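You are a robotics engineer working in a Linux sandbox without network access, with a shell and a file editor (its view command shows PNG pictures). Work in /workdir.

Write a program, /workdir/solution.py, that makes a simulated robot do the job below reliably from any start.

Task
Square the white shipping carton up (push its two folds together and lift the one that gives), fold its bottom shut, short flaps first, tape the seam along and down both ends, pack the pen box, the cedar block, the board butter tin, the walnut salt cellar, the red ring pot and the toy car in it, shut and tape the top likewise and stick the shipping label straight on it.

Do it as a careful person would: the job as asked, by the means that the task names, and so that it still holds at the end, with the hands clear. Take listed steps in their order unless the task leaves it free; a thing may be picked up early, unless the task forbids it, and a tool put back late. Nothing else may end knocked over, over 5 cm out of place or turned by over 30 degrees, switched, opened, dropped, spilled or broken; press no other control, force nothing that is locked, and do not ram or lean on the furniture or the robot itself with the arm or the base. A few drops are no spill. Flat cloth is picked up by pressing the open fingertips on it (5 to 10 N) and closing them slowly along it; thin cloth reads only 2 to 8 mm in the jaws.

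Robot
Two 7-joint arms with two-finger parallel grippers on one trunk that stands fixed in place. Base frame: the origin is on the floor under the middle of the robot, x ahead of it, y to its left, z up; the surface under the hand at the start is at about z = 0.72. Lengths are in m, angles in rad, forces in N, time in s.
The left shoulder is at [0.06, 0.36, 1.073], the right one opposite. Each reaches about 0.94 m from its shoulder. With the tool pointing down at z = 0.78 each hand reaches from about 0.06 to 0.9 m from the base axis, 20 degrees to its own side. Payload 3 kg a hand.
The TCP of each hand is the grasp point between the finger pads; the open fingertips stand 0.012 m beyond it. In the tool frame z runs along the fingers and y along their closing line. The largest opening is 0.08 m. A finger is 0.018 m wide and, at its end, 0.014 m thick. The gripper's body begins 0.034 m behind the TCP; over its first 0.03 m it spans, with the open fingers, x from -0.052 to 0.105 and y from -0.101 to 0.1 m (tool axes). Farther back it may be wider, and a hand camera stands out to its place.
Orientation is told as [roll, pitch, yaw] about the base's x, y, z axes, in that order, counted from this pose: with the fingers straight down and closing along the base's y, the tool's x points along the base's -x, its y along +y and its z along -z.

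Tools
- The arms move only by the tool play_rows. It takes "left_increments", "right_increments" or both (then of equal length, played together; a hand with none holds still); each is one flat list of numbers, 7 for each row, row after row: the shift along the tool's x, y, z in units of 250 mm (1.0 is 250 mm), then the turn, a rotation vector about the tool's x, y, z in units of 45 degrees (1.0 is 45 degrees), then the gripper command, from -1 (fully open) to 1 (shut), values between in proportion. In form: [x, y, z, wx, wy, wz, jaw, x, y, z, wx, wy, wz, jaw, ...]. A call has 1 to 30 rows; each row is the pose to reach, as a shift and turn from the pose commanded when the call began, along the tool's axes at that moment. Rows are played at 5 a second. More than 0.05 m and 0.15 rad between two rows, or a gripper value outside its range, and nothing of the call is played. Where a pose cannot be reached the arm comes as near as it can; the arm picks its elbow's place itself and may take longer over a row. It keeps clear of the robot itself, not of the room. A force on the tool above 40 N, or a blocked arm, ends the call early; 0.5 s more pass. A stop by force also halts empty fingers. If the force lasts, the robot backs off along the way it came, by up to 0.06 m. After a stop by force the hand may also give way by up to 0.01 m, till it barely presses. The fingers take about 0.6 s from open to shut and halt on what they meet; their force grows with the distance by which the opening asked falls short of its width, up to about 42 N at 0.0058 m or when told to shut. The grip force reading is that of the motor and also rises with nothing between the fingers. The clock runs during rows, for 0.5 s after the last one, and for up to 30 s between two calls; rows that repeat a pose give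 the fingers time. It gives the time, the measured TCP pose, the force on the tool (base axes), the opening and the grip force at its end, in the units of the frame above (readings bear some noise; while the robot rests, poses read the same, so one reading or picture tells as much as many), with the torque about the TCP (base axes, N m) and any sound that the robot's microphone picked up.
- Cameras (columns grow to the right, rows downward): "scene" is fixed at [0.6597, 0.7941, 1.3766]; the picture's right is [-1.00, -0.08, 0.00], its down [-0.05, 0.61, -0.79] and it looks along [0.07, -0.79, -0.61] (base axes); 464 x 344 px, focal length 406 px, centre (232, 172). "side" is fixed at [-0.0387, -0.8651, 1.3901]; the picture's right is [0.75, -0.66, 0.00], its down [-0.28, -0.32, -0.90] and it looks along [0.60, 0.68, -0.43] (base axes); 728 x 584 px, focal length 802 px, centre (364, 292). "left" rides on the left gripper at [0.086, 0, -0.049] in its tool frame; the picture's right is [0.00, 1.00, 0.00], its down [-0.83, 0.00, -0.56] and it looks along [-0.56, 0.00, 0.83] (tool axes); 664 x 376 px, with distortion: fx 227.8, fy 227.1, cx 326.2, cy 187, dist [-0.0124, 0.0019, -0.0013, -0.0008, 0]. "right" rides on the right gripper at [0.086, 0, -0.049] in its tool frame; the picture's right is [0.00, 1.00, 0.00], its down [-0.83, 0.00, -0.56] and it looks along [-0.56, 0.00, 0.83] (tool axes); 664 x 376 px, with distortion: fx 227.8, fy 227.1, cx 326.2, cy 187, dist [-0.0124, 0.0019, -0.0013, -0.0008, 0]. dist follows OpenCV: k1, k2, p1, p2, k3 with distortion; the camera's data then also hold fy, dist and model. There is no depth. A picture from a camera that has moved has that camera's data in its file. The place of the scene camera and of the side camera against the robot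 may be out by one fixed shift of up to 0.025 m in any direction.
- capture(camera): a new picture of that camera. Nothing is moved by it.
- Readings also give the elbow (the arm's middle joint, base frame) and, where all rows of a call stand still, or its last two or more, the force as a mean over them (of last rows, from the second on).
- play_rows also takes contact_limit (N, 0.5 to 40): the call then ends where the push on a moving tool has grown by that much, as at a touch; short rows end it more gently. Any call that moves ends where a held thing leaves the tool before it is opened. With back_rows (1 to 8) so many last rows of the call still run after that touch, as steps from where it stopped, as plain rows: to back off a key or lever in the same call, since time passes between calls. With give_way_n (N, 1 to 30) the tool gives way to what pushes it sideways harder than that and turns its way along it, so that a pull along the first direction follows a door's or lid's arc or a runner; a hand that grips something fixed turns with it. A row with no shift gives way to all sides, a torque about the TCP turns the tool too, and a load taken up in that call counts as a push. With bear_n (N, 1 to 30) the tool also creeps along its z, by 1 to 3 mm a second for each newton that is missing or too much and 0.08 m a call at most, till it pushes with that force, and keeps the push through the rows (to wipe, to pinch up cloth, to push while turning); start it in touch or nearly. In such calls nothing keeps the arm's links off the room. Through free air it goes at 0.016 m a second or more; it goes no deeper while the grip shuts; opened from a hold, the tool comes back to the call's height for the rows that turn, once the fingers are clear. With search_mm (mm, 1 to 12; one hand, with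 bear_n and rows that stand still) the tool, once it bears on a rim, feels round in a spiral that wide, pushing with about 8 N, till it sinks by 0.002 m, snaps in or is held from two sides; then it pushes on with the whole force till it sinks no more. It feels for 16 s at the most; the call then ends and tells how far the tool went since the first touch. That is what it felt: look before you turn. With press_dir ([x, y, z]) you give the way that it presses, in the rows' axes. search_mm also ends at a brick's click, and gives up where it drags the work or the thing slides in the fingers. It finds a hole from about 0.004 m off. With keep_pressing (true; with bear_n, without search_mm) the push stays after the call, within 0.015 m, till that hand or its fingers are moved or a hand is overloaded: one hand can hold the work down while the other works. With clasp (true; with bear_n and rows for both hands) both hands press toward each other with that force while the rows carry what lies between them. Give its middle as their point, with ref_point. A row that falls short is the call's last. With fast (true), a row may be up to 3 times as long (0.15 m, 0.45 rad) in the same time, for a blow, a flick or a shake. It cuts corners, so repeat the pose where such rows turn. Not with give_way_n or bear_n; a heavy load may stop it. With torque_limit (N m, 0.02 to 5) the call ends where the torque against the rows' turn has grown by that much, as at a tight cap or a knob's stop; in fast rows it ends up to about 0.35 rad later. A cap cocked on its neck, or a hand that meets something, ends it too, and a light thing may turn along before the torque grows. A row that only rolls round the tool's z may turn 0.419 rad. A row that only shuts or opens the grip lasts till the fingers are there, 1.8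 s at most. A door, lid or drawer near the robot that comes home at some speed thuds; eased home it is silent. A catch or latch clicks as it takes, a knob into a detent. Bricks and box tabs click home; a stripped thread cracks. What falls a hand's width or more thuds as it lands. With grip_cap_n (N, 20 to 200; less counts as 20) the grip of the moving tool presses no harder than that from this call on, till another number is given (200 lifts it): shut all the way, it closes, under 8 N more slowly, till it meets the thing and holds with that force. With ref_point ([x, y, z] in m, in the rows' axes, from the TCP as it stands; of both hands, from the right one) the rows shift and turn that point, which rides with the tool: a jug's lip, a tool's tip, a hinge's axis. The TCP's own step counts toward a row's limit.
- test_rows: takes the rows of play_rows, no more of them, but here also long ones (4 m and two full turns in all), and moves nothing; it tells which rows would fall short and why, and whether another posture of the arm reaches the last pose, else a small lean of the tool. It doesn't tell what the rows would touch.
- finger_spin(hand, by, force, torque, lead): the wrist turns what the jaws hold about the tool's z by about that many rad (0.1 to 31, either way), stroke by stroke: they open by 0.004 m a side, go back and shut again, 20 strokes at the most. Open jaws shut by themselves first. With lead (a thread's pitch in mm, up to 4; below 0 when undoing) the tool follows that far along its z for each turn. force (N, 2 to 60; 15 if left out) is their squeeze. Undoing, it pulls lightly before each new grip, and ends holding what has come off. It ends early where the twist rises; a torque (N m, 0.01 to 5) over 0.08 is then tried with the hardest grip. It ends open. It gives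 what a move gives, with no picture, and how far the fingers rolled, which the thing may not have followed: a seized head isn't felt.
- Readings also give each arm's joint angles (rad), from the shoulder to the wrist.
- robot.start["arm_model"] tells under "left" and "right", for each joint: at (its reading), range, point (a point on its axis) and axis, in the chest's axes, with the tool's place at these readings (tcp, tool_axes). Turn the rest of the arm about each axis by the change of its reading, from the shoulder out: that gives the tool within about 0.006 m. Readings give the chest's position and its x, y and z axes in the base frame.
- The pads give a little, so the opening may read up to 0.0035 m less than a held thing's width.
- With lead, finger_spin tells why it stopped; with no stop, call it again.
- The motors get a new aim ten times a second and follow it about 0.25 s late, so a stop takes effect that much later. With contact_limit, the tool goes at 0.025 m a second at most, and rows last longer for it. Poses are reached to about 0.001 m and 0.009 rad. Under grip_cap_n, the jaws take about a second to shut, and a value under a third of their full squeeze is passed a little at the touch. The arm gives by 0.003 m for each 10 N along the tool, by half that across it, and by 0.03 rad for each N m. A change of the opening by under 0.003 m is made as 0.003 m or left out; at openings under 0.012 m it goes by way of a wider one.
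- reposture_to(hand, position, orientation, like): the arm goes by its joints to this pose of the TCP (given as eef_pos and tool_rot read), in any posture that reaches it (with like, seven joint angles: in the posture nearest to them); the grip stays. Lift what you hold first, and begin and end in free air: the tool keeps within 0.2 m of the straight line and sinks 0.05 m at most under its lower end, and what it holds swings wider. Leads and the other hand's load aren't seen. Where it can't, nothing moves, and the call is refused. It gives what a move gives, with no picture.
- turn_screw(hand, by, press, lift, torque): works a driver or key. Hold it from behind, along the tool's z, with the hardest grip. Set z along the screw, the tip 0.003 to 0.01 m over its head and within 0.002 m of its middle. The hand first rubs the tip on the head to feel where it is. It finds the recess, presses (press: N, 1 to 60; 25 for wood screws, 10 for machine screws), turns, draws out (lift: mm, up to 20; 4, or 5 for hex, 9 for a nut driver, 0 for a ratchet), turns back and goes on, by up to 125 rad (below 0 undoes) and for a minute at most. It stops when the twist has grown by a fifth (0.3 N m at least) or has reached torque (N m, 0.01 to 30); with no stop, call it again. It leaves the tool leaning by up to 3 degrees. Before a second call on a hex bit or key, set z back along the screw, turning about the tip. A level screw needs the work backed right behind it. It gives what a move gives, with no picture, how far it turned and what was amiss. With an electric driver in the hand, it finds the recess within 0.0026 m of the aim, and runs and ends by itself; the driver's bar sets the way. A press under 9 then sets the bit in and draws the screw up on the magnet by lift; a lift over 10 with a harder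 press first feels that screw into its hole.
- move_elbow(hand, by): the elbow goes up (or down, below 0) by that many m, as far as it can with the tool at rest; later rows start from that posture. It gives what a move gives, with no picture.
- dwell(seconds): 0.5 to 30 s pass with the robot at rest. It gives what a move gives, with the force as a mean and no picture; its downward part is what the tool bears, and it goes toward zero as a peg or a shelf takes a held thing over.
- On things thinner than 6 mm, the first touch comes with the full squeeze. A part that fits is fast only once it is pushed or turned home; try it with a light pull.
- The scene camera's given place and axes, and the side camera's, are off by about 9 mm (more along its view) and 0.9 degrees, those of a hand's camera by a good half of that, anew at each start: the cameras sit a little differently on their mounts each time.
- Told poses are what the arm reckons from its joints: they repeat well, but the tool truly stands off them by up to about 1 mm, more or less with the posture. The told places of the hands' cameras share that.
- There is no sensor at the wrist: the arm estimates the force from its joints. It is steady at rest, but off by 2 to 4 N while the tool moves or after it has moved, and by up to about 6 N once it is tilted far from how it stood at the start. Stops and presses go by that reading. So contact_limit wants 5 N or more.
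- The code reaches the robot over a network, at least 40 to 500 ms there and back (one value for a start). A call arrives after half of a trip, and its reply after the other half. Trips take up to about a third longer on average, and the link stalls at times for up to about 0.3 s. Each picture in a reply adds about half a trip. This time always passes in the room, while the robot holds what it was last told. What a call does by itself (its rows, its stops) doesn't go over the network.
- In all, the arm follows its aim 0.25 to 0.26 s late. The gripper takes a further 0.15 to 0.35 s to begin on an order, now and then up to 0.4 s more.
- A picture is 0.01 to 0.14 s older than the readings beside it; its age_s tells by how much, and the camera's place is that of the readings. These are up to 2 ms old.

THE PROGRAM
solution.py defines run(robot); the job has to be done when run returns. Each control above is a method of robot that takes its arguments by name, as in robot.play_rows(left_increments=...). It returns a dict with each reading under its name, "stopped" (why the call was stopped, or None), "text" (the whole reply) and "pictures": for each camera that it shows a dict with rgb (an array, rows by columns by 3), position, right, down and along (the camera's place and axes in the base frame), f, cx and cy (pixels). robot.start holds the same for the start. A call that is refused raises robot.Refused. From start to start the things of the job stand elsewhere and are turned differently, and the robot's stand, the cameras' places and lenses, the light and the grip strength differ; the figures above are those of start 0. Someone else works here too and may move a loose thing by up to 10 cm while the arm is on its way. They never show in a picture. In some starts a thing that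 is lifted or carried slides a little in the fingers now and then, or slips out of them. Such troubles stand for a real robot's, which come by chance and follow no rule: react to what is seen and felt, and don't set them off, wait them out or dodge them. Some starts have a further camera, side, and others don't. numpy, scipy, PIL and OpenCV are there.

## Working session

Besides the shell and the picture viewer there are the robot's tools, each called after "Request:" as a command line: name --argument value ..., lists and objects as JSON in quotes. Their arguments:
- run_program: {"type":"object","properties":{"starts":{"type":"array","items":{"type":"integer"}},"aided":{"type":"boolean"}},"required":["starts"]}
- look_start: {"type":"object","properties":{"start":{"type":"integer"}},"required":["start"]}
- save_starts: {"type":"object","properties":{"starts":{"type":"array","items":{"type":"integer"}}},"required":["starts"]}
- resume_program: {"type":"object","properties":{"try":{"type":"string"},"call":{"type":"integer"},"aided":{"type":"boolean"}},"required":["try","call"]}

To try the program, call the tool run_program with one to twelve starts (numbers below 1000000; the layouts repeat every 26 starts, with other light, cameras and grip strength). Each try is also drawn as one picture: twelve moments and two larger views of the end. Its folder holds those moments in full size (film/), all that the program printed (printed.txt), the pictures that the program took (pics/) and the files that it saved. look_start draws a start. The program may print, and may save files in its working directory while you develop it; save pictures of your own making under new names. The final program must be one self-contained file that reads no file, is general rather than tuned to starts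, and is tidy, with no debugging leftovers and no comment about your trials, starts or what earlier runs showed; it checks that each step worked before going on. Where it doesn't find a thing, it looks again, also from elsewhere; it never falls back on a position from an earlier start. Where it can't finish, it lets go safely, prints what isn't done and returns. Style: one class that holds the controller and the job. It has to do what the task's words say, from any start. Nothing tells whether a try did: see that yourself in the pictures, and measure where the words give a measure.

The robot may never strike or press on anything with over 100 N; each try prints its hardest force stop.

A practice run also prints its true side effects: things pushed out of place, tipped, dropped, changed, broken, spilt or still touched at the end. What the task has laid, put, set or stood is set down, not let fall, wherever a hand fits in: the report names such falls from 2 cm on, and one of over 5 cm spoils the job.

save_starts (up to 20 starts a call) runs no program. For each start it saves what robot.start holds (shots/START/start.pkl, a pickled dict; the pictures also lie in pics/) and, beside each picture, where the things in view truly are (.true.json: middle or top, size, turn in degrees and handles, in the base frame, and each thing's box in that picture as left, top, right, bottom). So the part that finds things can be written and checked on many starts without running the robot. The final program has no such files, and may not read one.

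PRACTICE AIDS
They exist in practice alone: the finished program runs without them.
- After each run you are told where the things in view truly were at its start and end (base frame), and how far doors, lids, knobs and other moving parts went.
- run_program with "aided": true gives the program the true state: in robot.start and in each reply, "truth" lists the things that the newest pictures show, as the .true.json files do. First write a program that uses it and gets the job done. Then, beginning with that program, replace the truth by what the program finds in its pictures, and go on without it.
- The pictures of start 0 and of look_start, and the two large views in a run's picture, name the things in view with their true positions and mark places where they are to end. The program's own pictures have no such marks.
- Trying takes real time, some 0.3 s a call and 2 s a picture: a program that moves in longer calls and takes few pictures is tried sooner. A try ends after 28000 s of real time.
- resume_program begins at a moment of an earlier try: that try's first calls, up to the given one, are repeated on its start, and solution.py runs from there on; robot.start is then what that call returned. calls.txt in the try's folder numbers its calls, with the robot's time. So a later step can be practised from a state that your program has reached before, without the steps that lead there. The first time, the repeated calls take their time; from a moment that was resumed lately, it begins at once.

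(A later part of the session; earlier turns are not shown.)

Request:
resume_program --try "091_start1047" --call 337 --aided true

```text
start 1047: the program ran to its end; ended at 1046 s after 208 calls; force stops 0; side effects: none; picture: runs/095_start1047/film.png
truly, at the start (base frame, m): white shipping carton middle [0.69, -0.063, 0.722], turned -90.0 degrees; pen box middle [0.887, 0.225, 0.747], turned -89.0 degrees; white shipping carton inside top [0.645, -0.062, 0.808], turned -90.0 degrees; cedar block middle [0.72, 0.181, 0.746], turned -93.0 degrees; board butter tin middle [0.805, 0.273, 0.748], turned -90.0 degrees; walnut salt cellar middle [0.805, 0.179, 0.753], turned -90.0 degrees; red ring pot middle [0.72, 0.275, 0.752], turned -90.0 degrees; toy car middle [0.645, 0.225, 0.752], turned -86.0 degrees; shipping label middle [0.949, -0.26, 0.795], turned -87.0 degrees; white shipping carton back wall middle [0.689, -0.232, 0.732], turned to 178.0 degrees (shut 90.0, open 0.0); white shipping carton back bottom flap middle [0.595, -0.232, 0.732], turned to 0.0 degrees (shut 90.0, open 0.0); white shipping carton right wall middle [0.689, -0.268, 0.725], turned to 2.0 degrees (shut 90.0, open 0.0); white shipping carton right bottom flap middle [0.599, -0.267, 0.725], turned to -0.0 degrees (shut 90.0, open 0.0); white shipping carton front bottom flap middle [0.596, -0.062, 0.722], turned to 0.0 degrees (shut 90.0, open 0.0); white shipping carton back top flap middle [0.783, -0.233, 0.732], turned to 0.0 degrees (shut 90.0, open 0.0); white shipping carton left wall middle [0.69, -0.027, 0.729], turned to 2.0 degrees (shut 90.0, open 0.0)
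truly, at the end (base frame, m): white shipping carton middle [0.654, -0.164, 0.772], turned 169.0 degrees; pen box middle [0.597, -0.067, 0.739], turned -80.0 degrees; walnut salt cellar middle [0.748, -0.123, 0.746], turned -146.0 degrees; red ring pot middle [0.675, -0.11, 0.741], turned 157.0 degrees; toy car middle [0.645, 0.225, 0.752], turned -86.0 degrees; shipping label middle [0.949, -0.26, 0.795], turned -87.0 degrees; white shipping carton front top flap middle [0.654, -0.164, 0.866], turned to 0.1 degrees (shut 90.0, open 0.0); white shipping carton back top flap middle [0.687, 0.006, 0.866], turned to 0.2 degrees (shut 90.0, open 0.0); white shipping carton right top flap middle [0.551, -0.055, 0.862], turned to -0.0 degrees (shut 90.0, open 0.0); red tape gun middle [0.742, -0.456, 0.749], turned -2.0 degrees; order board middle [0.765, 0.225, 0.727], turned -90.0 degrees; white shipping carton back wall middle [0.687, 0.006, 0.772], turned to 90.2 degrees (shut 90.0, open 0.0); white shipping carton right wall middle [0.551, -0.055, 0.772], turned to 89.8 degrees (shut 90.0, open 0.0); white shipping carton left top flap middle [0.791, -0.103, 0.862], turned to -1.0 degrees (shut 90.0, open 0.0)
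truly, parts that move: white shipping carton back wall turns from 90 (shut) to 0 (open) degrees: 178 at the start, 90.2 to 178 on the way, 90.2 at the end; white shipping carton back bottom flap turns from 90 (shut) to 0 (open) degrees: 0 at the start, 0 to 90.1 on the way, 90 at the end; white shipping carton right wall turns from 90 (shut) to 0 (open) degrees: 2 at the start, 2 to 89.8 on the way, 89.8 at the end; white shipping carton right bottom flap turns from 90 (shut) to 0 (open) degrees: -0 at the start, -0 to 89.8 on the way, 89.8 at the end; white shipping carton front bottom flap turns from 90 (shut) to 0 (open) degrees: 0 at the start, 0 to 90.1 on the way, 90 at the end; white shipping carton back top flap turns from 90 (shut) to 0 (open) degrees: 0 at the start, 0 to 0.2 on the way, 0.2 at the end; white shipping carton left wall turns from 90 (shut) to 0 (open) degrees: 2 at the start, 2 to 89.8 on the way, 89.8 at the end; white shipping carton front top flap turns from 90 (shut) to 0 (open) degrees: -0.7 at the start, -0.7 to 0.3 on the way, 0.1 at the end
HEARD 394 pack the walnut salt cellar thud
While trying to pack the walnut salt cellar: test drop
-- 14 pack the walnut salt cellar: 2 tries, call 463
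HEARD 481 pack the red ring pot thud
While trying to pack the red ring pot: test drop
-- 15 pack the red ring pot: 2 tries, call 544
The job is done.
== end call=545 t=1046 real=436
```

```bash
cd /workdir && python3 build.py -c "$(cat exp/stress.txt)"
```

```text
(no output)
```

Request:
run_program --starts '[130,131,132,133,134,135,136,137,138,139,142,150]' --aided true

```text
start 130: the program ran to its end; ended at 1747 s after 1075 calls; force stops 0; side effects: wj cellar on the floor; picture: runs/096_start130/film.png
truly, at the start (base frame, m): white shipping carton middle [0.688, -0.039, 0.722], turned -82.0 degrees; pen box middle [0.887, 0.225, 0.747], turned -89.0 degrees; white shipping carton inside top [0.644, -0.045, 0.808], turned -82.0 degrees; cedar block middle [0.72, 0.181, 0.746], turned -93.0 degrees; board butter tin middle [0.805, 0.273, 0.748], turned -90.0 degrees; walnut salt cellar middle [0.805, 0.179, 0.753], turned -90.0 degrees; red ring pot middle [0.72, 0.275, 0.752], turned -90.0 degrees; toy car middle [0.645, 0.225, 0.752], turned -86.0 degrees; shipping label middle [0.928, -0.304, 0.795], turned -91.0 degrees; order board middle [0.765, 0.225, 0.727], turned -90.0 degrees; white shipping carton back bottom flap middle [0.619, -0.22, 0.732], turned to 0.0 degrees (shut 90.0, open 0.0); white shipping carton front bottom flap middle [0.595, -0.052, 0.722], turned to 0.0 degrees (shut 90.0, open 0.0); white shipping carton left bottom flap middle [0.594, -0.017, 0.729], turned to 0.0 degrees (shut 90.0, open 0.0); white shipping carton right bottom flap middle [0.628, -0.255, 0.725], turned to -0.0 degrees (shut 90.0, open 0.0); white shipping carton back wall middle [0.712, -0.207, 0.732], turned to 178.0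 degrees (shut 90.0, open 0.0); white shipping carton left wall middle [0.683, -0.004, 0.729], turned to 2.0 degrees (shut 90.0, open 0.0)
truly, at the end (base frame, m): white shipping carton middle [0.677, -0.086, 0.772], turned -176.0 degrees; pen box middle [0.867, 0.181, 0.755], turned -92.0 degrees; white shipping carton inside top [0.67, 0.0, 0.728], turned -176.0 degrees; cedar block middle [0.759, 0.05, 0.738], turned -75.0 degrees; board butter tin middle [0.713, 0.036, 0.74], turned -127.0 degrees; walnut salt cellar middle [1.278, 0.761, 0.018], turned -166.0 degrees; red ring pot middle [0.682, -0.028, 0.741], turned 32.0 degrees; toy car middle [0.645, 0.225, 0.752], turned -86.0 degrees; shipping label middle [0.66, 0.041, 0.825], turned -86.0 degrees; white shipping carton back top flap middle [0.666, 0.044, 0.823], turned to 90.2 degrees (shut 90.0, open 0.0); white shipping carton back wall middle [0.663, 0.087, 0.772], turned to 90.3 degrees (shut 90.0, open 0.0); white shipping carton right top flap middle [0.591, -0.006, 0.819], turned to 89.9 degrees (shut 90.0, open 0.0); white shipping carton right wall middle [0.548, -0.009, 0.772], turned to 89.7 degrees (shut 90.0, open 0.0); red tape gun middle [0.753, -0.467, 0.749], turned 3.0 degrees; order board middle [0.765, 0.225, 0.727], turned -90.0 degrees; white shipping carton front top flap middle [0.673, -0.043, 0.823], turned to 90.2 degrees (shut 90.0, open 0.0)
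truly, parts that move: white shipping carton back bottom flap turns from 90 (shut) to 0 (open) degrees: 0 at the start, -0.7 to 90.3 on the way, 90 at the end; white shipping carton front bottom flap turns from 90 (shut) to 0 (open) degrees: 0 at the start, -1.9 to 90.3 on the way, 90 at the end; white shipping carton left bottom flap turns from 90 (shut) to 0 (open) degrees: 0 at the start, -0.3 to 122.9 on the way, 89.7 at the end; white shipping carton right bottom flap turns from 90 (shut) to 0 (open) degrees: -0 at the start, -0 to 123.5 on the way, 89.7 at the end; white shipping carton back wall turns from 90 (shut) to 0 (open) degrees: 178 at the start, 45.1 to 178 on the way, 90.3 at the end; white shipping carton left wall turns from 90 (shut) to 0 (open) degrees: 2 at the start, 2 to 91.1 on the way, 89.7 at the end; white shipping carton right wall turns from 90 (shut) to 0 (open) degrees: 2 at the start, 2 to 134.9 on the way, 89.7 at the end; white shipping carton left top flap turns from 90 (shut) to 0 (open) degrees: 0 at the start, -0.7 to 122.9 on the way, 89.9 at the end
While trying to pack the pen box: test drop
While trying to pack the pen box: the fingers do not get round the pen box
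While trying to pack the pen box: the fingers do not get round the pen box
While trying to pack the pen box: the fingers do not get round the pen box
While trying to pack the pen box: the fingers do not get round the pen box
-- 11 pack the pen box: 5 tries, call 405
While trying to pack the board butter tin: the fingers do not get round the board butter tin
While trying to pack the board butter tin: test drop
-- 13 pack the board butter tin: 3 tries, call 525
While trying to pack the walnut salt cellar: test drop
HEARD 541 pack the walnut salt cellar thud, thud
While trying to pack the walnut salt cellar: the walnut salt cellar cannot be found
While trying to pack the walnut salt cellar: the walnut salt cellar cannot be found
While trying to pack the walnut salt cellar: the walnut salt cellar cannot be found
While trying to pack the walnut salt cellar: the walnut salt cellar cannot be found
-- 14 pack the walnut salt cellar: 5 tries, call 668
While trying to pack the red ring pot: test drop
-- 15 pack the red ring pot: 2 tries, call 748
While trying to pack the toy car: the left hand fell short by 0.166 m and 1 degrees
While trying to pack the toy car: the left hand fell short by 0.172 m and 1 degrees
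While trying to pack the toy car: the left hand fell short by 0.185 m and 2 degrees
While trying to pack the toy car: the left hand fell short by 0.166 m and 1 degrees
While trying to pack the toy car: the left hand fell short by 0.161 m and 1 degrees
-- 16 pack the toy car: 5 tries, call 895
Not done: pack the pen box; pack the walnut salt cellar; pack the toy car.
== end call=1075 t=1747 real=2297

start 131: the program ran to its end; ended at 1902 s after 1117 calls; force stops 0; side effects: wj car on the floor; wj cedar was dropped, not set down; picture: runs/096_start131/film.png
truly, at the start (base frame, m): white shipping carton middle [0.728, -0.021, 0.722], turned -104.0 degrees; pen box middle [0.925, 0.225, 0.747], turned -89.0 degrees; white shipping carton inside top [0.685, -0.01, 0.808], turned -104.0 degrees; cedar block middle [0.758, 0.182, 0.746], turned -93.0 degrees; board butter tin middle [0.843, 0.273, 0.748], turned -90.0 degrees; walnut salt cellar middle [0.843, 0.179, 0.753], turned -90.0 degrees; red ring pot middle [0.758, 0.276, 0.752], turned -90.0 degrees; toy car middle [0.683, 0.227, 0.752], turned -86.0 degrees; shipping label middle [0.926, -0.286, 0.795], turned -102.0 degrees; white shipping carton back bottom flap middle [0.596, -0.162, 0.732], turned to 0.0 degrees (shut 90.0, open 0.0); white shipping carton right bottom flap middle [0.591, -0.197, 0.725], turned to -0.0 degrees (shut 90.0, open 0.0); white shipping carton back wall middle [0.687, -0.185, 0.732], turned to 178.0 degrees (shut 90.0, open 0.0); white shipping carton right wall middle [0.678, -0.22, 0.725], turned to 2.0 degrees (shut 90.0, open 0.0); white shipping carton right top flap middle [0.765, -0.241, 0.725], turned to -0.0 degrees (shut 90.0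, open 0.0); white shipping carton back top flap middle [0.778, -0.208, 0.732], turned to 0.0 degrees (shut 90.0, open 0.0); white shipping carton front bottom flap middle [0.637, 0.002, 0.722], turned to 0.0 degrees (shut 90.0, open 0.0)
truly, at the end (base frame, m): white shipping carton middle [0.677, -0.087, 0.772], turned -176.0 degrees; pen box middle [0.598, -0.012, 0.739], turned -62.0 degrees; white shipping carton inside top [0.67, -0.001, 0.728], turned -176.0 degrees; cedar block middle [0.686, 0.13, 0.731], turned 124.0 degrees; board butter tin middle [0.713, 0.034, 0.74], turned -93.0 degrees; walnut salt cellar middle [0.755, 0.122, 0.738], turned -159.0 degrees; red ring pot middle [0.681, -0.029, 0.741], turned -17.0 degrees; toy car middle [0.525, 0.342, 0.02], turned 15.0 degrees; shipping label middle [0.661, 0.041, 0.825], turned -86.0 degrees; white shipping carton back top flap middle [0.666, 0.043, 0.823], turned to 90.2 degrees (shut 90.0, open 0.0); white shipping carton back wall middle [0.663, 0.086, 0.772], turned to 90.2 degrees (shut 90.0, open 0.0); white shipping carton right top flap middle [0.591, -0.007, 0.819], turned to 89.9 degrees (shut 90.0, open 0.0); white shipping carton right wall middle [0.548, -0.01, 0.772], turned to 89.8 degrees (shut 90.0, open 0.0); red tape gun middle [0.767, -0.481, 0.749], turned -8.0 degrees; white shipping carton front top flap middle [0.673, -0.044, 0.823], turned to 90.1 degrees (shut 90.0, open 0.0); white shipping carton left top flap middle [0.748, 0.005, 0.819], turned to 89.9 degrees (shut 90.0, open 0.0)
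truly, parts that move: white shipping carton back bottom flap turns from 90 (shut) to 0 (open) degrees: 0 at the start, -0.7 to 90.3 on the way, 90 at the end; white shipping carton right bottom flap turns from 90 (shut) to 0 (open) degrees: -0 at the start, -0 to 124 on the way, 89.7 at the end; white shipping carton back wall turns from 90 (shut) to 0 (open) degrees: 178 at the start, 45.1 to 178 on the way, 90.2 at the end; white shipping carton right wall turns from 90 (shut) to 0 (open) degrees: 2 at the start, 2 to 134.9 on the way, 89.8 at the end; white shipping carton right top flap turns from 90 (shut) to 0 (open) degrees: -0 at the start, -0 to 123 on the way, 89.9 at the end; white shipping carton back top flap turns from 90 (shut) to 0 (open) degrees: 0 at the start, 0 to 90.3 on the way, 90.2 at the end; white shipping carton front bottom flap turns from 90 (shut) to 0 (open) degrees: 0 at the start, -1.5 to 90.3 on the way, 90 at the end; white shipping carton left bottom flap turns from 90 (shut) to 0 (open) degrees: 0 at the start, -0.2 to 122.9 on the way, 89.7 at the end
While trying to pack the pen box: test drop
-- 11 pack the pen box: 2 tries, call 353
HEARD 368 pack the cedar block thud
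While trying to pack the cedar block: test drop
While trying to pack the cedar block: the left hand fell short by 0.019 m and 1 degrees
While trying to pack the cedar block: the left hand fell short by 0.023 m and 1 degrees
While trying to pack the cedar block: the left hand fell short by 0.089 m and 0 degrees
While trying to pack the cedar block: the left hand fell short by 0.022 m and 0 degrees
While trying to pack the cedar block: the left hand fell short by 0.093 m and 0 degrees
-- 12 pack the cedar block: 5 tries, call 503
While trying to pack the walnut salt cellar: test drop
While trying to pack the walnut salt cellar: the walnut salt cellar cannot be found
While trying to pack the walnut salt cellar: the walnut salt cellar cannot be found
While trying to pack the walnut salt cellar: the walnut salt cellar cannot be found
While trying to pack the walnut salt cellar: the walnut salt cellar cannot be found
-- 14 pack the walnut salt cellar: 5 tries, call 700
While trying to pack the red ring pot: test drop
-- 15 pack the red ring pot: 2 tries, call 790
While trying to pack the toy car: test drop
HEARD 806 pack the toy car thud
While trying to pack the toy car: the toy car cannot be found
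While trying to pack the toy car: the toy car cannot be found
While trying to pack the toy car: the toy car cannot be found
While trying to pack the toy car: the toy car cannot be found
-- 16 pack the toy car: 5 tries, call 933
Not done: pack the cedar block; pack the walnut salt cellar; pack the toy car.
== end call=1117 t=1902 real=2523

start 132: the program ran to its end; ended at 1544 s after 797 calls; force stops 16, the hardest at 91 N; side effects: wj cedar was dropped, not set down; wj ring pot was dropped, not set down; cedar block was let fall 11 cm into its place; red ring pot was let fall 8 cm into its place; picture: runs/096_start132/film.png
truly, at the start (base frame, m): white shipping carton middle [0.719, -0.033, 0.722], turned -90.0 degrees; pen box middle [0.887, 0.225, 0.747], turned -89.0 degrees; white shipping carton inside top [0.674, -0.033, 0.808], turned -90.0 degrees; cedar block middle [0.72, 0.181, 0.746], turned -93.0 degrees; board butter tin middle [0.805, 0.273, 0.748], turned -90.0 degrees; walnut salt cellar middle [0.805, 0.179, 0.753], turned -90.0 degrees; red ring pot middle [0.72, 0.275, 0.752], turned -90.0 degrees; toy car middle [0.645, 0.225, 0.752], turned -86.0 degrees; shipping label middle [0.941, -0.307, 0.795], turned -88.0 degrees; white shipping carton back bottom flap middle [0.625, -0.203, 0.732], turned to 0.0 degrees (shut 90.0, open 0.0); white shipping carton right bottom flap middle [0.629, -0.238, 0.725], turned to -0.0 degrees (shut 90.0, open 0.0); white shipping carton back wall middle [0.719, -0.202, 0.732], turned to 178.0 degrees (shut 90.0, open 0.0); order board middle [0.765, 0.225, 0.727], turned -90.0 degrees; white shipping carton right wall middle [0.719, -0.238, 0.725], turned to 2.0 degrees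 (shut 90.0, open 0.0); white shipping carton front bottom flap middle [0.625, -0.033, 0.722], turned to 0.0 degrees (shut 90.0, open 0.0); white shipping carton left bottom flap middle [0.629, 0.002, 0.729], turned to 0.0 degrees (shut 90.0, open 0.0)
truly, at the end (base frame, m): white shipping carton middle [0.676, -0.087, 0.772], turned -175.0 degrees; pen box middle [0.596, -0.01, 0.747], turned -57.0 degrees; white shipping carton inside top [0.668, -0.001, 0.728], turned -175.0 degrees; cedar block middle [0.736, 0.105, 0.755], turned -65.0 degrees; board butter tin middle [0.711, 0.031, 0.74], turned -79.0 degrees; walnut salt cellar middle [0.689, -0.03, 0.751], turned -94.0 degrees; red ring pot middle [0.691, 0.111, 0.737], turned -103.0 degrees; toy car middle [0.645, 0.227, 0.752], turned -86.0 degrees; shipping label middle [0.658, 0.04, 0.825], turned -85.0 degrees; white shipping carton back top flap middle [0.664, 0.043, 0.823], turned to 90.2 degrees (shut 90.0, open 0.0); white shipping carton back wall middle [0.66, 0.086, 0.772], turned to 90.2 degrees (shut 90.0, open 0.0); white shipping carton right top flap middle [0.59, -0.008, 0.819], turned to 89.9 degrees (shut 90.0, open 0.0); white shipping carton right wall middle [0.547, -0.011, 0.772], turned to 89.8 degrees (shut 90.0, open 0.0); order board middle [0.765, 0.227, 0.727], turned -90.0 degrees; white shipping carton left top flap middle [0.747, 0.006, 0.819], turned to 89.9 degrees (shut 90.0, open 0.0); white shipping carton front top flap middle [0.672, -0.044, 0.823], turned to 90.2 degrees (shut 90.0, open 0.0)
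truly, parts that move: white shipping carton back bottom flap turns from 90 (shut) to 0 (open) degrees: 0 at the start, -1 to 90.3 on the way, 90 at the end; white shipping carton right bottom flap turns from 90 (shut) to 0 (open) degrees: -0 at the start, -0 to 124.5 on the way, 89.7 at the end; white shipping carton back wall turns from 90 (shut) to 0 (open) degrees: 178 at the start, 45 to 178 on the way, 90.2 at the end; white shipping carton right wall turns from 90 (shut) to 0 (open) degrees: 2 at the start, 2 to 135 on the way, 89.8 at the end; white shipping carton front bottom flap turns from 90 (shut) to 0 (open) degrees: 0 at the start, -1.6 to 90.3 on the way, 90 at the end; white shipping carton left bottom flap turns from 90 (shut) to 0 (open) degrees: 0 at the start, -0.2 to 123 on the way, 89.7 at the end; white shipping carton left wall turns from 90 (shut) to 0 (open) degrees: 2 at the start, 2 to 92 on the way, 89.8 at the end; white shipping carton right top flap turns from 90 (shut) to 0 (open) degrees: -0 at the start, -1.5 to 123.6 on the way, 89.9 at the end
e on the tool passed its limit at 54 N (the readings are from after the stop); the commanded pose is now the measured one
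While trying to pack the toy car: stopped in row 9 (left hand): the force on the tool passed its limit at 51 N (the readings are from after the stop); the commanded pose is now the measured one
While trying to pack the toy car: stopped in row 9 (left hand): the force on the tool passed its limit at 57 N (the readings are from after the stop); the commanded pose is now the measured one
While trying to pack the toy car: stopped in row 9 (left hand): the force on the tool passed its limit at 40 N (the readings are from after the stop); the commanded pose is now the measured one
While trying to pack the toy car: stopped in row 9 (left hand): the force on the tool passed its limit at 50 N (the readings are from after the stop); the commanded pose is now the measured one
While trying to pack the toy car: stopped in row 9 (left hand): the force on the tool passed its limit at 54 N (the readings are from after the stop); the commanded pose is now the measured one
-- 16 pack the toy car: 5 tries, call 574
While trying to put the order board back: stopped in row 9 (left hand): the force on the tool passed its limit at 73 N (the readings are from after the stop); the commanded pose is now the measured on
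While trying to put the order board back: stopped in row 9 (left hand): the force on the tool passed its limit at 73 N (the readings are from after the stop); the commanded pose is now the measured on
While trying to put the order board back: stopped in row 9 (left hand): the force on the tool passed its limit at 46 N (the readings are from after the stop); the commanded pose is now the measured on
While trying to put the order board back: stopped in row 10 (left hand): the force on the tool passed its limit at 69 N (the readings are from after the stop); the commanded pose is now the measured o
While trying to put the order board back: stopped in row 10 (left hand): the force on the tool passed its limit at 91 N (the readings are from after the stop); the commanded pose is now the measured o
While trying to put the order board back: stopped in row 9 (left hand): the force on the tool passed its limit at 84 N (the readings are from after the stop); the commanded pose is now the measured on
-- 17 put the order board back: 5 tries, call 586
Not done: pack the red ring pot; pack the toy car; put the order board back.
== end call=797 t=1544 real=2232

start 133: the program ran to its end; ended at 1482 s after 787 calls; force stops 0; side effects: none; picture: runs/096_start133/film.png
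truly, at the start (base frame, m): white shipping carton middle [0.686, -0.066, 0.722], turned -79.0 degrees; pen box middle [0.908, 0.206, 0.747], turned -97.0 degrees; white shipping carton inside top [0.642, -0.074, 0.808], turned -79.0 degrees; cedar block middle [0.736, 0.185, 0.746], turned -101.0 degrees; board butter tin middle [0.833, 0.265, 0.748], turned -98.0 degrees; walnut salt cellar middle [0.82, 0.172, 0.753], turned -98.0 degrees; red ring pot middle [0.749, 0.278, 0.752], turned -98.0 degrees; toy car middle [0.668, 0.239, 0.752], turned -94.0 degrees; shipping label middle [0.952, -0.303, 0.795], turned -85.0 degrees; white shipping carton back bottom flap middle [0.625, -0.25, 0.732], turned to 0.0 degrees (shut 90.0, open 0.0); white shipping carton right bottom flap middle [0.635, -0.284, 0.725], turned to -0.0 degrees (shut 90.0, open 0.0); white shipping carton front bottom flap middle [0.594, -0.083, 0.722], turned to 0.0 degrees (shut 90.0, open 0.0); white shipping carton left bottom flap middle [0.591, -0.048, 0.729], turned to 0.0 degrees (shut 90.0, open 0.0); white shipping carton back wall middle [0.717, -0.233, 0.732], turned to 178.0 degrees (shut 90.0, open 0.0); white shipping carton right wall middle [0.724, -0.267, 0.725], turned to 2.0 degrees (shut 90.0, open 0.0); white shipping carton left wall middle [0.68, -0.031, 0.729], turned to 2.0 degrees (shut 90.0, open 0.0)
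truly, at the end (base frame, m): white shipping carton middle [0.678, -0.087, 0.772], turned -176.0 degrees; pen box middle [0.6, -0.014, 0.739], turned -61.0 degrees; white shipping carton inside top [0.671, 0.0, 0.728], turned -176.0 degrees; cedar block middle [0.762, 0.042, 0.738], turned -83.0 degrees; board butter tin middle [0.715, 0.032, 0.74], turned -100.0 degrees; walnut salt cellar middle [0.757, -0.025, 0.746], turned -94.0 degrees; red ring pot middle [0.685, -0.036, 0.741], turned -149.0 degrees; toy car middle [0.65, 0.01, 0.75], turned -82.0 degrees; shipping label middle [0.66, 0.042, 0.825], turned -85.0 degrees; white shipping carton back top flap middle [0.667, 0.043, 0.823], turned to 90.2 degrees (shut 90.0, open 0.0); white shipping carton back wall middle [0.664, 0.086, 0.772], turned to 90.2 degrees (shut 90.0, open 0.0); white shipping carton right top flap middle [0.592, -0.006, 0.819], turned to 89.9 degrees (shut 90.0, open 0.0); white shipping carton right wall middle [0.549, -0.01, 0.772], turned to 89.8 degrees (shut 90.0, open 0.0); red tape gun middle [0.761, -0.464, 0.749], turned 6.0 degrees; white shipping carton front top flap middle [0.674, -0.044, 0.823], turned to 90.1 degrees (shut 90.0, open 0.0); order board middle [0.787, 0.223, 0.727], turned -98.0 degrees
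truly, parts that move: white shipping carton back bottom flap turns from 90 (shut) to 0 (open) degrees: 0 at the start, -0.4 to 90.3 on the way, 90 at the end; white shipping carton right bottom flap turns from 90 (shut) to 0 (open) degrees: -0 at the start, -0 to 123.3 on the way, 89.7 at the end; white shipping carton front bottom flap turns from 90 (shut) to 0 (open) degrees: 0 at the start, -2 to 90.3 on the way, 90 at the end; white shipping carton left bottom flap turns from 90 (shut) to 0 (open) degrees: 0 at the start, -0.1 to 123.7 on the way, 89.7 at the end; white shipping carton back wall turns from 90 (shut) to 0 (open) degrees: 178 at the start, 45.1 to 178 on the way, 90.2 at the end; white shipping carton right wall turns from 90 (shut) to 0 (open) degrees: 2 at the start, 2 to 134.9 on the way, 89.8 at the end; white shipping carton left wall turns from 90 (shut) to 0 (open) degrees: 2 at the start, 2 to 90.5 on the way, 89.8 at the end; white shipping carton left top flap turns from 90 (shut) to 0 (open) degrees: 0 at the start, -1.1 to 122.8 on the way, 89.9 at the end
While trying to pack the pen box: test drop
-- 11 pack the pen box: 2 tries, call 351
HEARD 462 pack the red ring pot thud
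While trying to pack the red ring pot: test drop
-- 15 pack the red ring pot: 2 tries, call 525
HEARD 540 pack the toy car thud
While trying to pack the toy car: test drop
-- 16 pack the toy car: 2 tries, call 607
The job is done.
== end call=787 t=1482 real=2145

start 134: the program ran to its end; ended at 1237 s after 655 calls; force stops 0; side effects: none; picture: runs/096_start134/film.png
truly, at the start (base frame, m): white shipping carton middle [0.721, -0.053, 0.722], turned -92.0 degrees; pen box middle [0.887, 0.225, 0.747], turned -89.0 degrees; white shipping carton inside top [0.677, -0.051, 0.808], turned -92.0 degrees; cedar block middle [0.72, 0.181, 0.746], turned -93.0 degrees; board butter tin middle [0.805, 0.273, 0.748], turned -90.0 degrees; walnut salt cellar middle [0.805, 0.179, 0.753], turned -90.0 degrees; red ring pot middle [0.72, 0.275, 0.752], turned -90.0 degrees; toy car middle [0.645, 0.225, 0.752], turned -86.0 degrees; shipping label middle [0.951, -0.301, 0.795], turned -86.0 degrees; white shipping carton back bottom flap middle [0.621, -0.218, 0.732], turned to 0.0 degrees (shut 90.0, open 0.0); white shipping carton right bottom flap middle [0.623, -0.254, 0.725], turned to -0.0 degrees (shut 90.0, open 0.0); white shipping carton back wall middle [0.714, -0.222, 0.732], turned to 178.0 degrees (shut 90.0, open 0.0); white shipping carton back top flap middle [0.808, -0.226, 0.732], turned to 0.0 degrees (shut 90.0, open 0.0); white shipping carton front bottom flap middle [0.628, -0.049, 0.722], turned to 0.0 degrees (shut 90.0, open 0.0); white shipping carton left bottom flap middle [0.633, -0.014, 0.729], turned to 0.0 degrees (shut 90.0, open 0.0); white shipping carton left wall middle [0.723, -0.018, 0.729],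 turned to 2.0 degrees (shut 90.0, open 0.0)
truly, at the end (base frame, m): white shipping carton middle [0.675, -0.086, 0.772], turned -175.0 degrees; pen box middle [0.579, -0.013, 0.739], turned -77.0 degrees; white shipping carton inside top [0.668, 0.001, 0.728], turned -175.0 degrees; cedar block middle [0.764, 0.041, 0.738], turned -85.0 degrees; board butter tin middle [0.716, 0.035, 0.74], turned -80.0 degrees; walnut salt cellar middle [0.754, -0.022, 0.746], turned -78.0 degrees; red ring pot middle [0.68, -0.028, 0.741], turned -86.0 degrees; toy car middle [0.638, 0.026, 0.743], turned -86.0 degrees; shipping label middle [0.66, 0.043, 0.825], turned -85.0 degrees; white shipping carton back top flap middle [0.664, 0.044, 0.823], turned to 90.2 degrees (shut 90.0, open 0.0); white shipping carton back wall middle [0.66, 0.087, 0.772], turned to 90.2 degrees (shut 90.0, open 0.0); white shipping carton right top flap middle [0.589, -0.006, 0.819], turned to 89.9 degrees (shut 90.0, open 0.0); white shipping carton right wall middle [0.546, -0.009, 0.772], turned to 89.8 degrees (shut 90.0, open 0.0); order board middle [0.765, 0.225, 0.727], turned -90.0 degrees; white shipping carton front top flap middle [0.672, -0.043, 0.823], turned to 90.2 degrees (shut 90.0, open 0.0); white shipping carton left top flap middle [0.746, 0.008, 0.819], turned to 89.9 degrees (shut 90.0, open 0.0)
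truly, parts that move: white shipping carton back bottom flap turns from 90 (shut) to 0 (open) degrees: 0 at the start, -0.6 to 90.3 on the way, 90 at the end; white shipping carton right bottom flap turns from 90 (shut) to 0 (open) degrees: -0 at the start, -0 to 123.5 on the way, 89.7 at the end; white shipping carton back wall turns from 90 (shut) to 0 (open) degrees: 178 at the start, 45.2 to 178 on the way, 90.2 at the end; white shipping carton back top flap turns from 90 (shut) to 0 (open) degrees: 0 at the start, 0 to 90.3 on the way, 90.2 at the end; white shipping carton front bottom flap turns from 90 (shut) to 0 (open) degrees: 0 at the start, -1.7 to 90.3 on the way, 90 at the end; white shipping carton left bottom flap turns from 90 (shut) to 0 (open) degrees: 0 at the start, -0.2 to 122.8 on the way, 89.7 at the end; white shipping carton left wall turns from 90 (shut) to 0 (open) degrees: 2 at the start, 2 to 91.2 on the way, 89.8 at the end; white shipping carton right wall turns from 90 (shut) to 0 (open) degrees: 2 at the start, 2 to 134.8 on the way, 89.8 at the end
While trying to pack the pen box: test drop
-- 11 pack the pen box: 2 tries, call 328
The job is done.
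== end call=655 t=1236 real=1810

start 135: the program ran to its end; ended at 2033 s after 1126 calls; force stops 0; side effects: wj butter was dropped, not set down; picture: runs/096_start135/film.png
truly, at the start (base frame, m): white shipping carton middle [0.683, -0.055, 0.722], turned -77.0 degrees; pen box middle [0.929, 0.218, 0.747], turned -93.0 degrees; white shipping carton inside top [0.639, -0.066, 0.808], turned -77.0 degrees; cedar block middle [0.759, 0.184, 0.746], turned -97.0 degrees; board butter tin middle [0.85, 0.271, 0.748], turned -94.0 degrees; walnut salt cellar middle [0.844, 0.177, 0.753], turned -94.0 degrees; red ring pot middle [0.765, 0.278, 0.752], turned -94.0 degrees; toy car middle [0.687, 0.233, 0.752], turned -90.0 degrees; shipping label middle [0.933, -0.254, 0.795], turned -111.0 degrees; order board middle [0.807, 0.225, 0.727], turned -94.0 degrees; white shipping carton back bottom flap middle [0.63, -0.242, 0.732], turned to 0.0 degrees (shut 90.0, open 0.0); white shipping carton front bottom flap middle [0.591, -0.077, 0.722], turned to 0.0 degrees (shut 90.0, open 0.0); white shipping carton right bottom flap middle [0.641, -0.275, 0.725], turned to -0.0 degrees (shut 90.0, open 0.0); white shipping carton left bottom flap middle [0.587, -0.042, 0.729], turned to 0.0 degrees (shut 90.0, open 0.0); white shipping carton back wall middle [0.721, -0.221, 0.732], turned to 178.0 degrees (shut 90.0, open 0.0); white shipping carton right wall middle [0.729, -0.255, 0.725], turned to 2.0 degrees (shut 90.0, open 0.0)
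truly, at the end (base frame, m): white shipping carton middle [0.674, -0.086, 0.772], turned -174.0 degrees; pen box middle [0.595, -0.013, 0.739], turned -59.0 degrees; white shipping carton inside top [0.664, 0.001, 0.728], turned -174.0 degrees; cedar block middle [0.751, 0.047, 0.738], turned -82.0 degrees; board butter tin middle [0.81, 0.075, 0.746], turned -61.0 degrees; walnut salt cellar middle [0.755, -0.019, 0.746], turned -129.0 degrees; red ring pot middle [0.678, -0.026, 0.741], turned -132.0 degrees; toy car middle [0.69, 0.231, 0.752], turned -89.0 degrees; shipping label middle [0.654, 0.042, 0.825], turned -83.0 degrees; white shipping carton back top flap middle [0.659, 0.044, 0.823], turned to 90.1 degrees (shut 90.0, open 0.0); white shipping carton back wall middle [0.654, 0.087, 0.772], turned to 90.2 degrees (shut 90.0, open 0.0); white shipping carton right top flap middle [0.586, -0.008, 0.819], turned to 89.9 degrees (shut 90.0, open 0.0); white shipping carton right wall middle [0.543, -0.013, 0.772], turned to 89.8 degrees (shut 90.0, open 0.0); white shipping carton left top flap middle [0.742, 0.01, 0.819], turned to 89.9 degrees (shut 90.0, open 0.0); white shipping carton front top flap middle [0.669, -0.043, 0.823], turned to 90.1 degrees (shut 90.0, open 0.0); red tape gun middle [0.783, -0.459, 0.749], turned 6.0 degrees
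truly, parts that move: white shipping carton back bottom flap turns from 90 (shut) to 0 (open) degrees: 0 at the start, -0.1 to 90.3 on the way, 90 at the end; white shipping carton front bottom flap turns from 90 (shut) to 0 (open) degrees: 0 at the start, -0.2 to 90.3 on the way, 90 at the end; white shipping carton right bottom flap turns from 90 (shut) to 0 (open) degrees: -0 at the start, -0 to 124.5 on the way, 89.7 at the end; white shipping carton left bottom flap turns from 90 (shut) to 0 (open) degrees: 0 at the start, -0.2 to 123.7 on the way, 89.7 at the end; white shipping carton back wall turns from 90 (shut) to 0 (open) degrees: 178 at the start, 45.2 to 178 on the way, 90.2 at the end; white shipping carton right wall turns from 90 (shut) to 0 (open) degrees: 2 at the start, 2 to 134.8 on the way, 89.8 at the end; white shipping carton left wall turns from 90 (shut) to 0 (open) degrees: 2 at the start, 2 to 89.9 on the way, 89.8 at the end; white shipping carton left top flap turns from 90 (shut) to 0 (open) degrees: 0 at the start, -1.4 to 124 on the way, 89.9 at the end
While trying to pack the pen box: stopped in row 3 (left hand): the held thing left the tool; the commanded pose is now the measured one
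While trying to pack the pen box: test drop
While trying to pack the pen box: the fingers do not get round the pen box
-- 11 pack the pen box: 4 tries, call 434
While trying to pack the cedar block: stopped in row 2 (left hand): the held thing left the tool; the commanded pose is now the measured one
-- 12 pack the cedar block: 2 tries, call 496
HEARD 511 pack the board butter tin thud
While trying to pack the board butter tin: test drop
While trying to pack the board butter tin: the board butter tin cannot be found
While trying to pack the board butter tin: the board butter tin cannot be found
While trying to pack the board butter tin: the board butter tin cannot be found
While trying to pack the board butter tin: the board butter tin cannot be found
-- 13 pack the board butter tin: 5 tries, call 639
HEARD 710 pack the red ring pot thud
While trying to pack the red ring pot: test drop
-- 15 pack the red ring pot: 2 tries, call 797
While trying to pack the toy car: the left hand fell short by 0.186 m and 9 degrees
While trying to pack the toy car: the left hand fell short by 0.186 m and 10 degrees
While trying to pack the toy car: the left hand fell short by 0.186 m and 10 degrees
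While trying to pack the toy car: the left hand fell short by 0.187 m and 10 degrees
While trying to pack the toy car: the left hand fell short by 0.187 m and 9 degrees
-- 16 pack the toy car: 5 tries, call 944
Not done: pack the board butter tin; pack the toy car.
== end call=1126 t=2033 real=2643

start 136: the program ran to its end; ended at 1431 s after 790 calls; force stops 0; side effects: none; picture: runs/096_start136/film.png
truly, at the start (base frame, m): white shipping carton middle [0.723, -0.068, 0.722], turned -90.0 degrees; pen box middle [0.86, 0.21, 0.747], turned -94.0 degrees; white shipping carton inside top [0.679, -0.068, 0.808], turned -90.0 degrees; cedar block middle [0.69, 0.182, 0.746], turned -98.0 degrees; board butter tin middle [0.783, 0.266, 0.748], turned -95.0 degrees; walnut salt cellar middle [0.774, 0.172, 0.753], turned -95.0 degrees; red ring pot middle [0.699, 0.276, 0.752], turned -95.0 degrees; toy car middle [0.619, 0.233, 0.752], turned -91.0 degrees; shipping label middle [0.927, -0.316, 0.795], turned -89.0 degrees; white shipping carton back bottom flap middle [0.629, -0.238, 0.732], turned to 0.0 degrees (shut 90.0, open 0.0); white shipping carton right bottom flap middle [0.633, -0.273, 0.725], turned to -0.0 degrees (shut 90.0, open 0.0); order board middle [0.739, 0.222, 0.727], turned -95.0 degrees; white shipping carton back wall middle [0.723, -0.238, 0.732], turned to 178.0 degrees (shut 90.0, open 0.0); white shipping carton back top flap middle [0.817, -0.239, 0.732], turned to 0.0 degrees (shut 90.0, open 0.0); white shipping carton front bottom flap middle [0.63, -0.068, 0.722], turned to 0.0 degrees (shut 90.0, open 0.0); red tape gun middle [0.784, -0.454, 0.749], turned -1.0 degrees
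truly, at the end (base frame, m): white shipping carton middle [0.677, -0.085, 0.772], turned -175.0 degrees; pen box middle [0.585, -0.01, 0.739], turned -74.0 degrees; white shipping carton inside top [0.67, 0.001, 0.728], turned -175.0 degrees; cedar block middle [0.766, 0.045, 0.738], turned 95.0 degrees; board butter tin middle [0.719, 0.039, 0.74], turned -40.0 degrees; walnut salt cellar middle [0.76, -0.024, 0.746], turned -94.0 degrees; red ring pot middle [0.682, -0.028, 0.744], turned -74.0 degrees; toy car middle [0.64, 0.03, 0.743], turned -85.0 degrees; shipping label middle [0.661, 0.042, 0.825], turned -85.0 degrees; white shipping carton back top flap middle [0.666, 0.045, 0.823], turned to 90.2 degrees (shut 90.0, open 0.0); white shipping carton back wall middle [0.663, 0.088, 0.772], turned to 90.3 degrees (shut 90.0, open 0.0); white shipping carton right top flap middle [0.592, -0.005, 0.819], turned to 89.9 degrees (shut 90.0, open 0.0); order board middle [0.739, 0.221, 0.727], turned -95.0 degrees; white shipping carton right wall middle [0.549, -0.008, 0.772], turned to 89.7 degrees (shut 90.0, open 0.0); white shipping carton front top flap middle [0.674, -0.042, 0.823], turned to 90.2 degrees (shut 90.0, open 0.0); white shipping carton left top flap middle [0.749, 0.007, 0.819], turned to 89.9 degrees (shut 90.0, open 0.0)
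truly, parts that move: white shipping carton back bottom flap turns from 90 (shut) to 0 (open) degrees: 0 at the start, -0.6 to 90.3 on the way, 90 at the end; white shipping carton right bottom flap turns from 90 (shut) to 0 (open) degrees: -0 at the start, -0 to 124.3 on the way, 89.7 at the end; white shipping carton back wall turns from 90 (shut) to 0 (open) degrees: 178 at the start, 45.1 to 178 on the way, 90.3 at the end; white shipping carton back top flap turns from 90 (shut) to 0 (open) degrees: 0 at the start, -0.5 to 90.3 on the way, 90.2 at the end; white shipping carton front bottom flap turns from 90 (shut) to 0 (open) degrees: 0 at the start, -2.2 to 90.3 on the way, 90 at the end; white shipping carton left bottom flap turns from 90 (shut) to 0 (open) degrees: 0 at the start, -0.1 to 123.4 on the way, 89.7 at the end; white shipping carton left wall turns from 90 (shut) to 0 (open) degrees: 2 at the start, 2 to 92.2 on the way, 89.7 at the end; white shipping carton right wall turns from 90 (shut) to 0 (open) degrees: 2 at the start, 2 to 134.9 on the way, 89.7 at the end
While trying to pack the pen box: test drop
-- 11 pack the pen box: 2 tries, call 305
HEARD 323 pack the cedar block thud
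While trying to pack the cedar block: test drop
-- 12 pack the cedar block: 2 tries, call 392
While trying to pack the board butter tin: stopped in row 3 (left hand): the held thing left the tool; the commanded pose is now the measured one
-- 13 pack the board butter tin: 2 tries, call 457
While trying to pack the red ring pot: test drop
-- 15 pack the red ring pot: 2 tries, call 551
HEARD 678 tape the top thud
While trying to tape the top: stopped in row 6 (right hand): the held thing left the tool; the commanded pose is now the measured one
The job is done.
== end call=790 t=1431 real=2053

start 137: the program ran to its end; ended at 1648 s after 886 calls; force stops 0; side effects: none; picture: runs/096_start137/film.png
truly, at the start (base frame, m): white shipping carton middle [0.69, -0.063, 0.722], turned -90.0 degrees; pen box middle [0.887, 0.225, 0.747], turned -89.0 degrees; white shipping carton inside top [0.645, -0.063, 0.808], turned -90.0 degrees; cedar block middle [0.72, 0.181, 0.746], turned -93.0 degrees; board butter tin middle [0.805, 0.273, 0.748], turned -90.0 degrees; walnut salt cellar middle [0.805, 0.179, 0.753], turned -90.0 degrees; red ring pot middle [0.72, 0.275, 0.752], turned -90.0 degrees; toy car middle [0.645, 0.225, 0.752], turned -86.0 degrees; shipping label middle [0.949, -0.261, 0.795], turned -87.0 degrees; white shipping carton back bottom flap middle [0.595, -0.232, 0.732], turned to 0.0 degrees (shut 90.0, open 0.0); white shipping carton back wall middle [0.689, -0.233, 0.732], turned to 178.0 degrees (shut 90.0, open 0.0); white shipping carton right bottom flap middle [0.599, -0.267, 0.725], turned to -0.0 degrees (shut 90.0, open 0.0); white shipping carton back top flap middle [0.783, -0.233, 0.732], turned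 to 0.0 degrees (shut 90.0, open 0.0); order board middle [0.765, 0.225, 0.727], turned -90.0 degrees; white shipping carton front bottom flap middle [0.596, -0.062, 0.722], turned to 0.0 degrees (shut 90.0, open 0.0); white shipping carton left bottom flap middle [0.6, -0.027, 0.729], turned to 0.0 degrees (shut 90.0, open 0.0)
truly, at the end (base frame, m): white shipping carton middle [0.677, -0.087, 0.772], turned -176.0 degrees; pen box middle [0.598, -0.013, 0.747], turned -58.0 degrees; white shipping carton inside top [0.67, 0.0, 0.728], turned -176.0 degrees; cedar block middle [0.761, 0.041, 0.738], turned 97.0 degrees; board butter tin middle [0.714, 0.033, 0.74], turned -71.0 degrees; walnut salt cellar middle [0.697, -0.029, 0.744], turned -136.0 degrees; red ring pot middle [0.634, 0.062, 0.747], turned 95.0 degrees; toy car middle [0.644, 0.017, 0.759], turned -98.0 degrees; shipping label middle [0.661, 0.041, 0.825], turned -86.0 degrees; white shipping carton back top flap middle [0.667, 0.043, 0.823], turned to 90.2 degrees (shut 90.0, open 0.0); white shipping carton back wall middle [0.663, 0.086, 0.772], turned to 90.2 degrees (shut 90.0, open 0.0); white shipping carton right top flap middle [0.592, -0.006, 0.819], turned to 89.9 degrees (shut 90.0, open 0.0); red tape gun middle [0.753, -0.456, 0.749], turned -1.0 degrees; white shipping carton right wall middle [0.549, -0.009, 0.772], turned to 89.8 degrees (shut 90.0, open 0.0); order board middle [0.765, 0.225, 0.727], turned -90.0 degrees; white shipping carton front top flap middle [0.674, -0.044, 0.823], turned to 90.1 degrees (shut 90.0, open 0.0)
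truly, parts that move: white shipping carton back bottom flap turns from 90 (shut) to 0 (open) degrees: 0 at the start, -0.5 to 90.3 on the way, 90 at the end; white shipping carton back wall turns from 90 (shut) to 0 (open) degrees: 178 at the start, 45.2 to 178 on the way, 90.2 at the end; white shipping carton right bottom flap turns from 90 (shut) to 0 (open) degrees: -0 at the start, -0 to 123.4 on the way, 89.7 at the end; white shipping carton back top flap turns from 90 (shut) to 0 (open) degrees: 0 at the start, 0 to 90.3 on the way, 90.2 at the end; white shipping carton front bottom flap turns from 90 (shut) to 0 (open) degrees: 0 at the start, -1.1 to 90.3 on the way, 90 at the end; white shipping carton left bottom flap turns from 90 (shut) to 0 (open) degrees: 0 at the start, -0.1 to 123.2 on the way, 89.7 at the end; white shipping carton left wall turns from 90 (shut) to 0 (open) degrees: 2 at the start, 2 to 91 on the way, 89.8 at the end; white shipping carton right wall turns from 90 (shut) to 0 (open) degrees: 2 at the start, 2 to 134.8 on the way, 89.8 at the end
While trying to pack the pen box: test drop
While trying to pack the pen box: stopped in row 1 (left hand): the force on the tool changed by as much as was asked; the commanded pose now lies on the row's line, as far along as the tool got
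While trying to pack the pen box: stopped in row 1 (left hand): the force on the tool changed by as much as was asked; the commanded pose now lies on the row's line, as far along as the tool got
While trying to pack the pen box: stopped in row 1 (left hand): the force on the tool changed by as much as was asked; the commanded pose now lies on the row's line, as far along as the tool got
-- 11 pack the pen box: 5 tries, call 403
HEARD 418 pack the cedar block thud
While trying to pack the cedar block: test drop
-- 12 pack the cedar block: 2 tries, call 487
While trying to pack the board butter tin: test drop
-- 13 pack the board butter tin: 2 tries, call 552
While trying to pack the walnut salt cellar: stopped in row 1 (left hand): the force on the tool changed by as much as was asked; the commanded pose now lies on the row's line, as far along as the too
While trying to pack the walnut salt cellar: the left hand fell short by 0.070 m and 0 degrees
-- 14 pack the walnut salt cellar: 2 tries, call 590
While trying to pack the red ring pot: something is in the way of the red ring pot
-- 15 pack the red ring pot: 2 tries, call 652
While trying to pack the toy car: test drop
-- 16 pack the toy car: 2 tries, call 709
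The job is done.
== end call=886 t=1648 real=2269

start 138: the program ran to its end; ended at 1759 s after 1016 calls; force stops 0; side effects: none; picture: runs/096_start138/film.png
truly, at the start (base frame, m): white shipping carton middle [0.733, -0.043, 0.722], turned -88.0 degrees; pen box middle [0.924, 0.21, 0.747], turned -97.0 degrees; white shipping carton inside top [0.688, -0.045, 0.808], turned -88.0 degrees; cedar block middle [0.752, 0.191, 0.746], turned -101.0 degrees; board butter tin middle [0.849, 0.27, 0.748], turned -98.0 degrees; walnut salt cellar middle [0.836, 0.177, 0.753], turned -98.0 degrees; red ring pot middle [0.766, 0.284, 0.752], turned -98.0 degrees; toy car middle [0.684, 0.246, 0.752], turned -94.0 degrees; shipping label middle [0.94, -0.288, 0.795], turned -87.0 degrees; white shipping carton back bottom flap middle [0.644, -0.216, 0.732], turned to 0.0 degrees (shut 90.0, open 0.0); white shipping carton back wall middle [0.738, -0.213, 0.732], turned to 178.0 degrees (shut 90.0, open 0.0); white shipping carton right bottom flap middle [0.649, -0.251, 0.725], turned to -0.0 degrees (shut 90.0, open 0.0); white shipping carton front bottom flap middle [0.639, -0.046, 0.722], turned to 0.0 degrees (shut 90.0, open 0.0); white shipping carton left bottom flap middle [0.642, -0.011, 0.729], turned to 0.0 degrees (shut 90.0, open 0.0); white shipping carton right wall middle [0.739, -0.249, 0.725], turned to 2.0 degrees (shut 90.0, open 0.0); white shipping carton left wall middle [0.731, -0.008, 0.729], turned to 2.0 degrees (shut 90.0, open 0.0)
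truly, at the end (base frame, m): white shipping carton middle [0.677, -0.086, 0.772], turned -175.0 degrees; pen box middle [0.598, -0.014, 0.739], turned -62.0 degrees; white shipping carton inside top [0.67, 0.0, 0.728], turned -175.0 degrees; cedar block middle [0.761, 0.039, 0.738], turned -77.0 degrees; board butter tin middle [0.728, 0.398, 0.746], turned -56.0 degrees; walnut salt cellar middle [0.756, -0.027, 0.746], turned -130.0 degrees; red ring pot middle [0.682, -0.029, 0.741], turned -162.0 degrees; toy car middle [0.645, 0.025, 0.743], turned -92.0 degrees; shipping label middle [0.66, 0.041, 0.825], turned -85.0 degrees; white shipping carton back top flap middle [0.665, 0.044, 0.823], turned to 90.2 degrees (shut 90.0, open 0.0); white shipping carton back wall middle [0.661, 0.087, 0.772], turned to 90.3 degrees (shut 90.0, open 0.0); white shipping carton right top flap middle [0.591, -0.006, 0.819], turned to 89.9 degrees (shut 90.0, open 0.0); white shipping carton right wall middle [0.548, -0.01, 0.772], turned to 89.7 degrees (shut 90.0, open 0.0); white shipping carton front top flap middle [0.674, -0.043, 0.823], turned to 90.1 degrees (shut 90.0, open 0.0); white shipping carton left top flap middle [0.748, 0.007, 0.819], turned to 89.9 degrees (shut 90.0, open 0.0); white shipping carton back bottom flap middle [0.665, 0.044, 0.722], turned to 90.0 degrees (shut 90.0, open 0.0)
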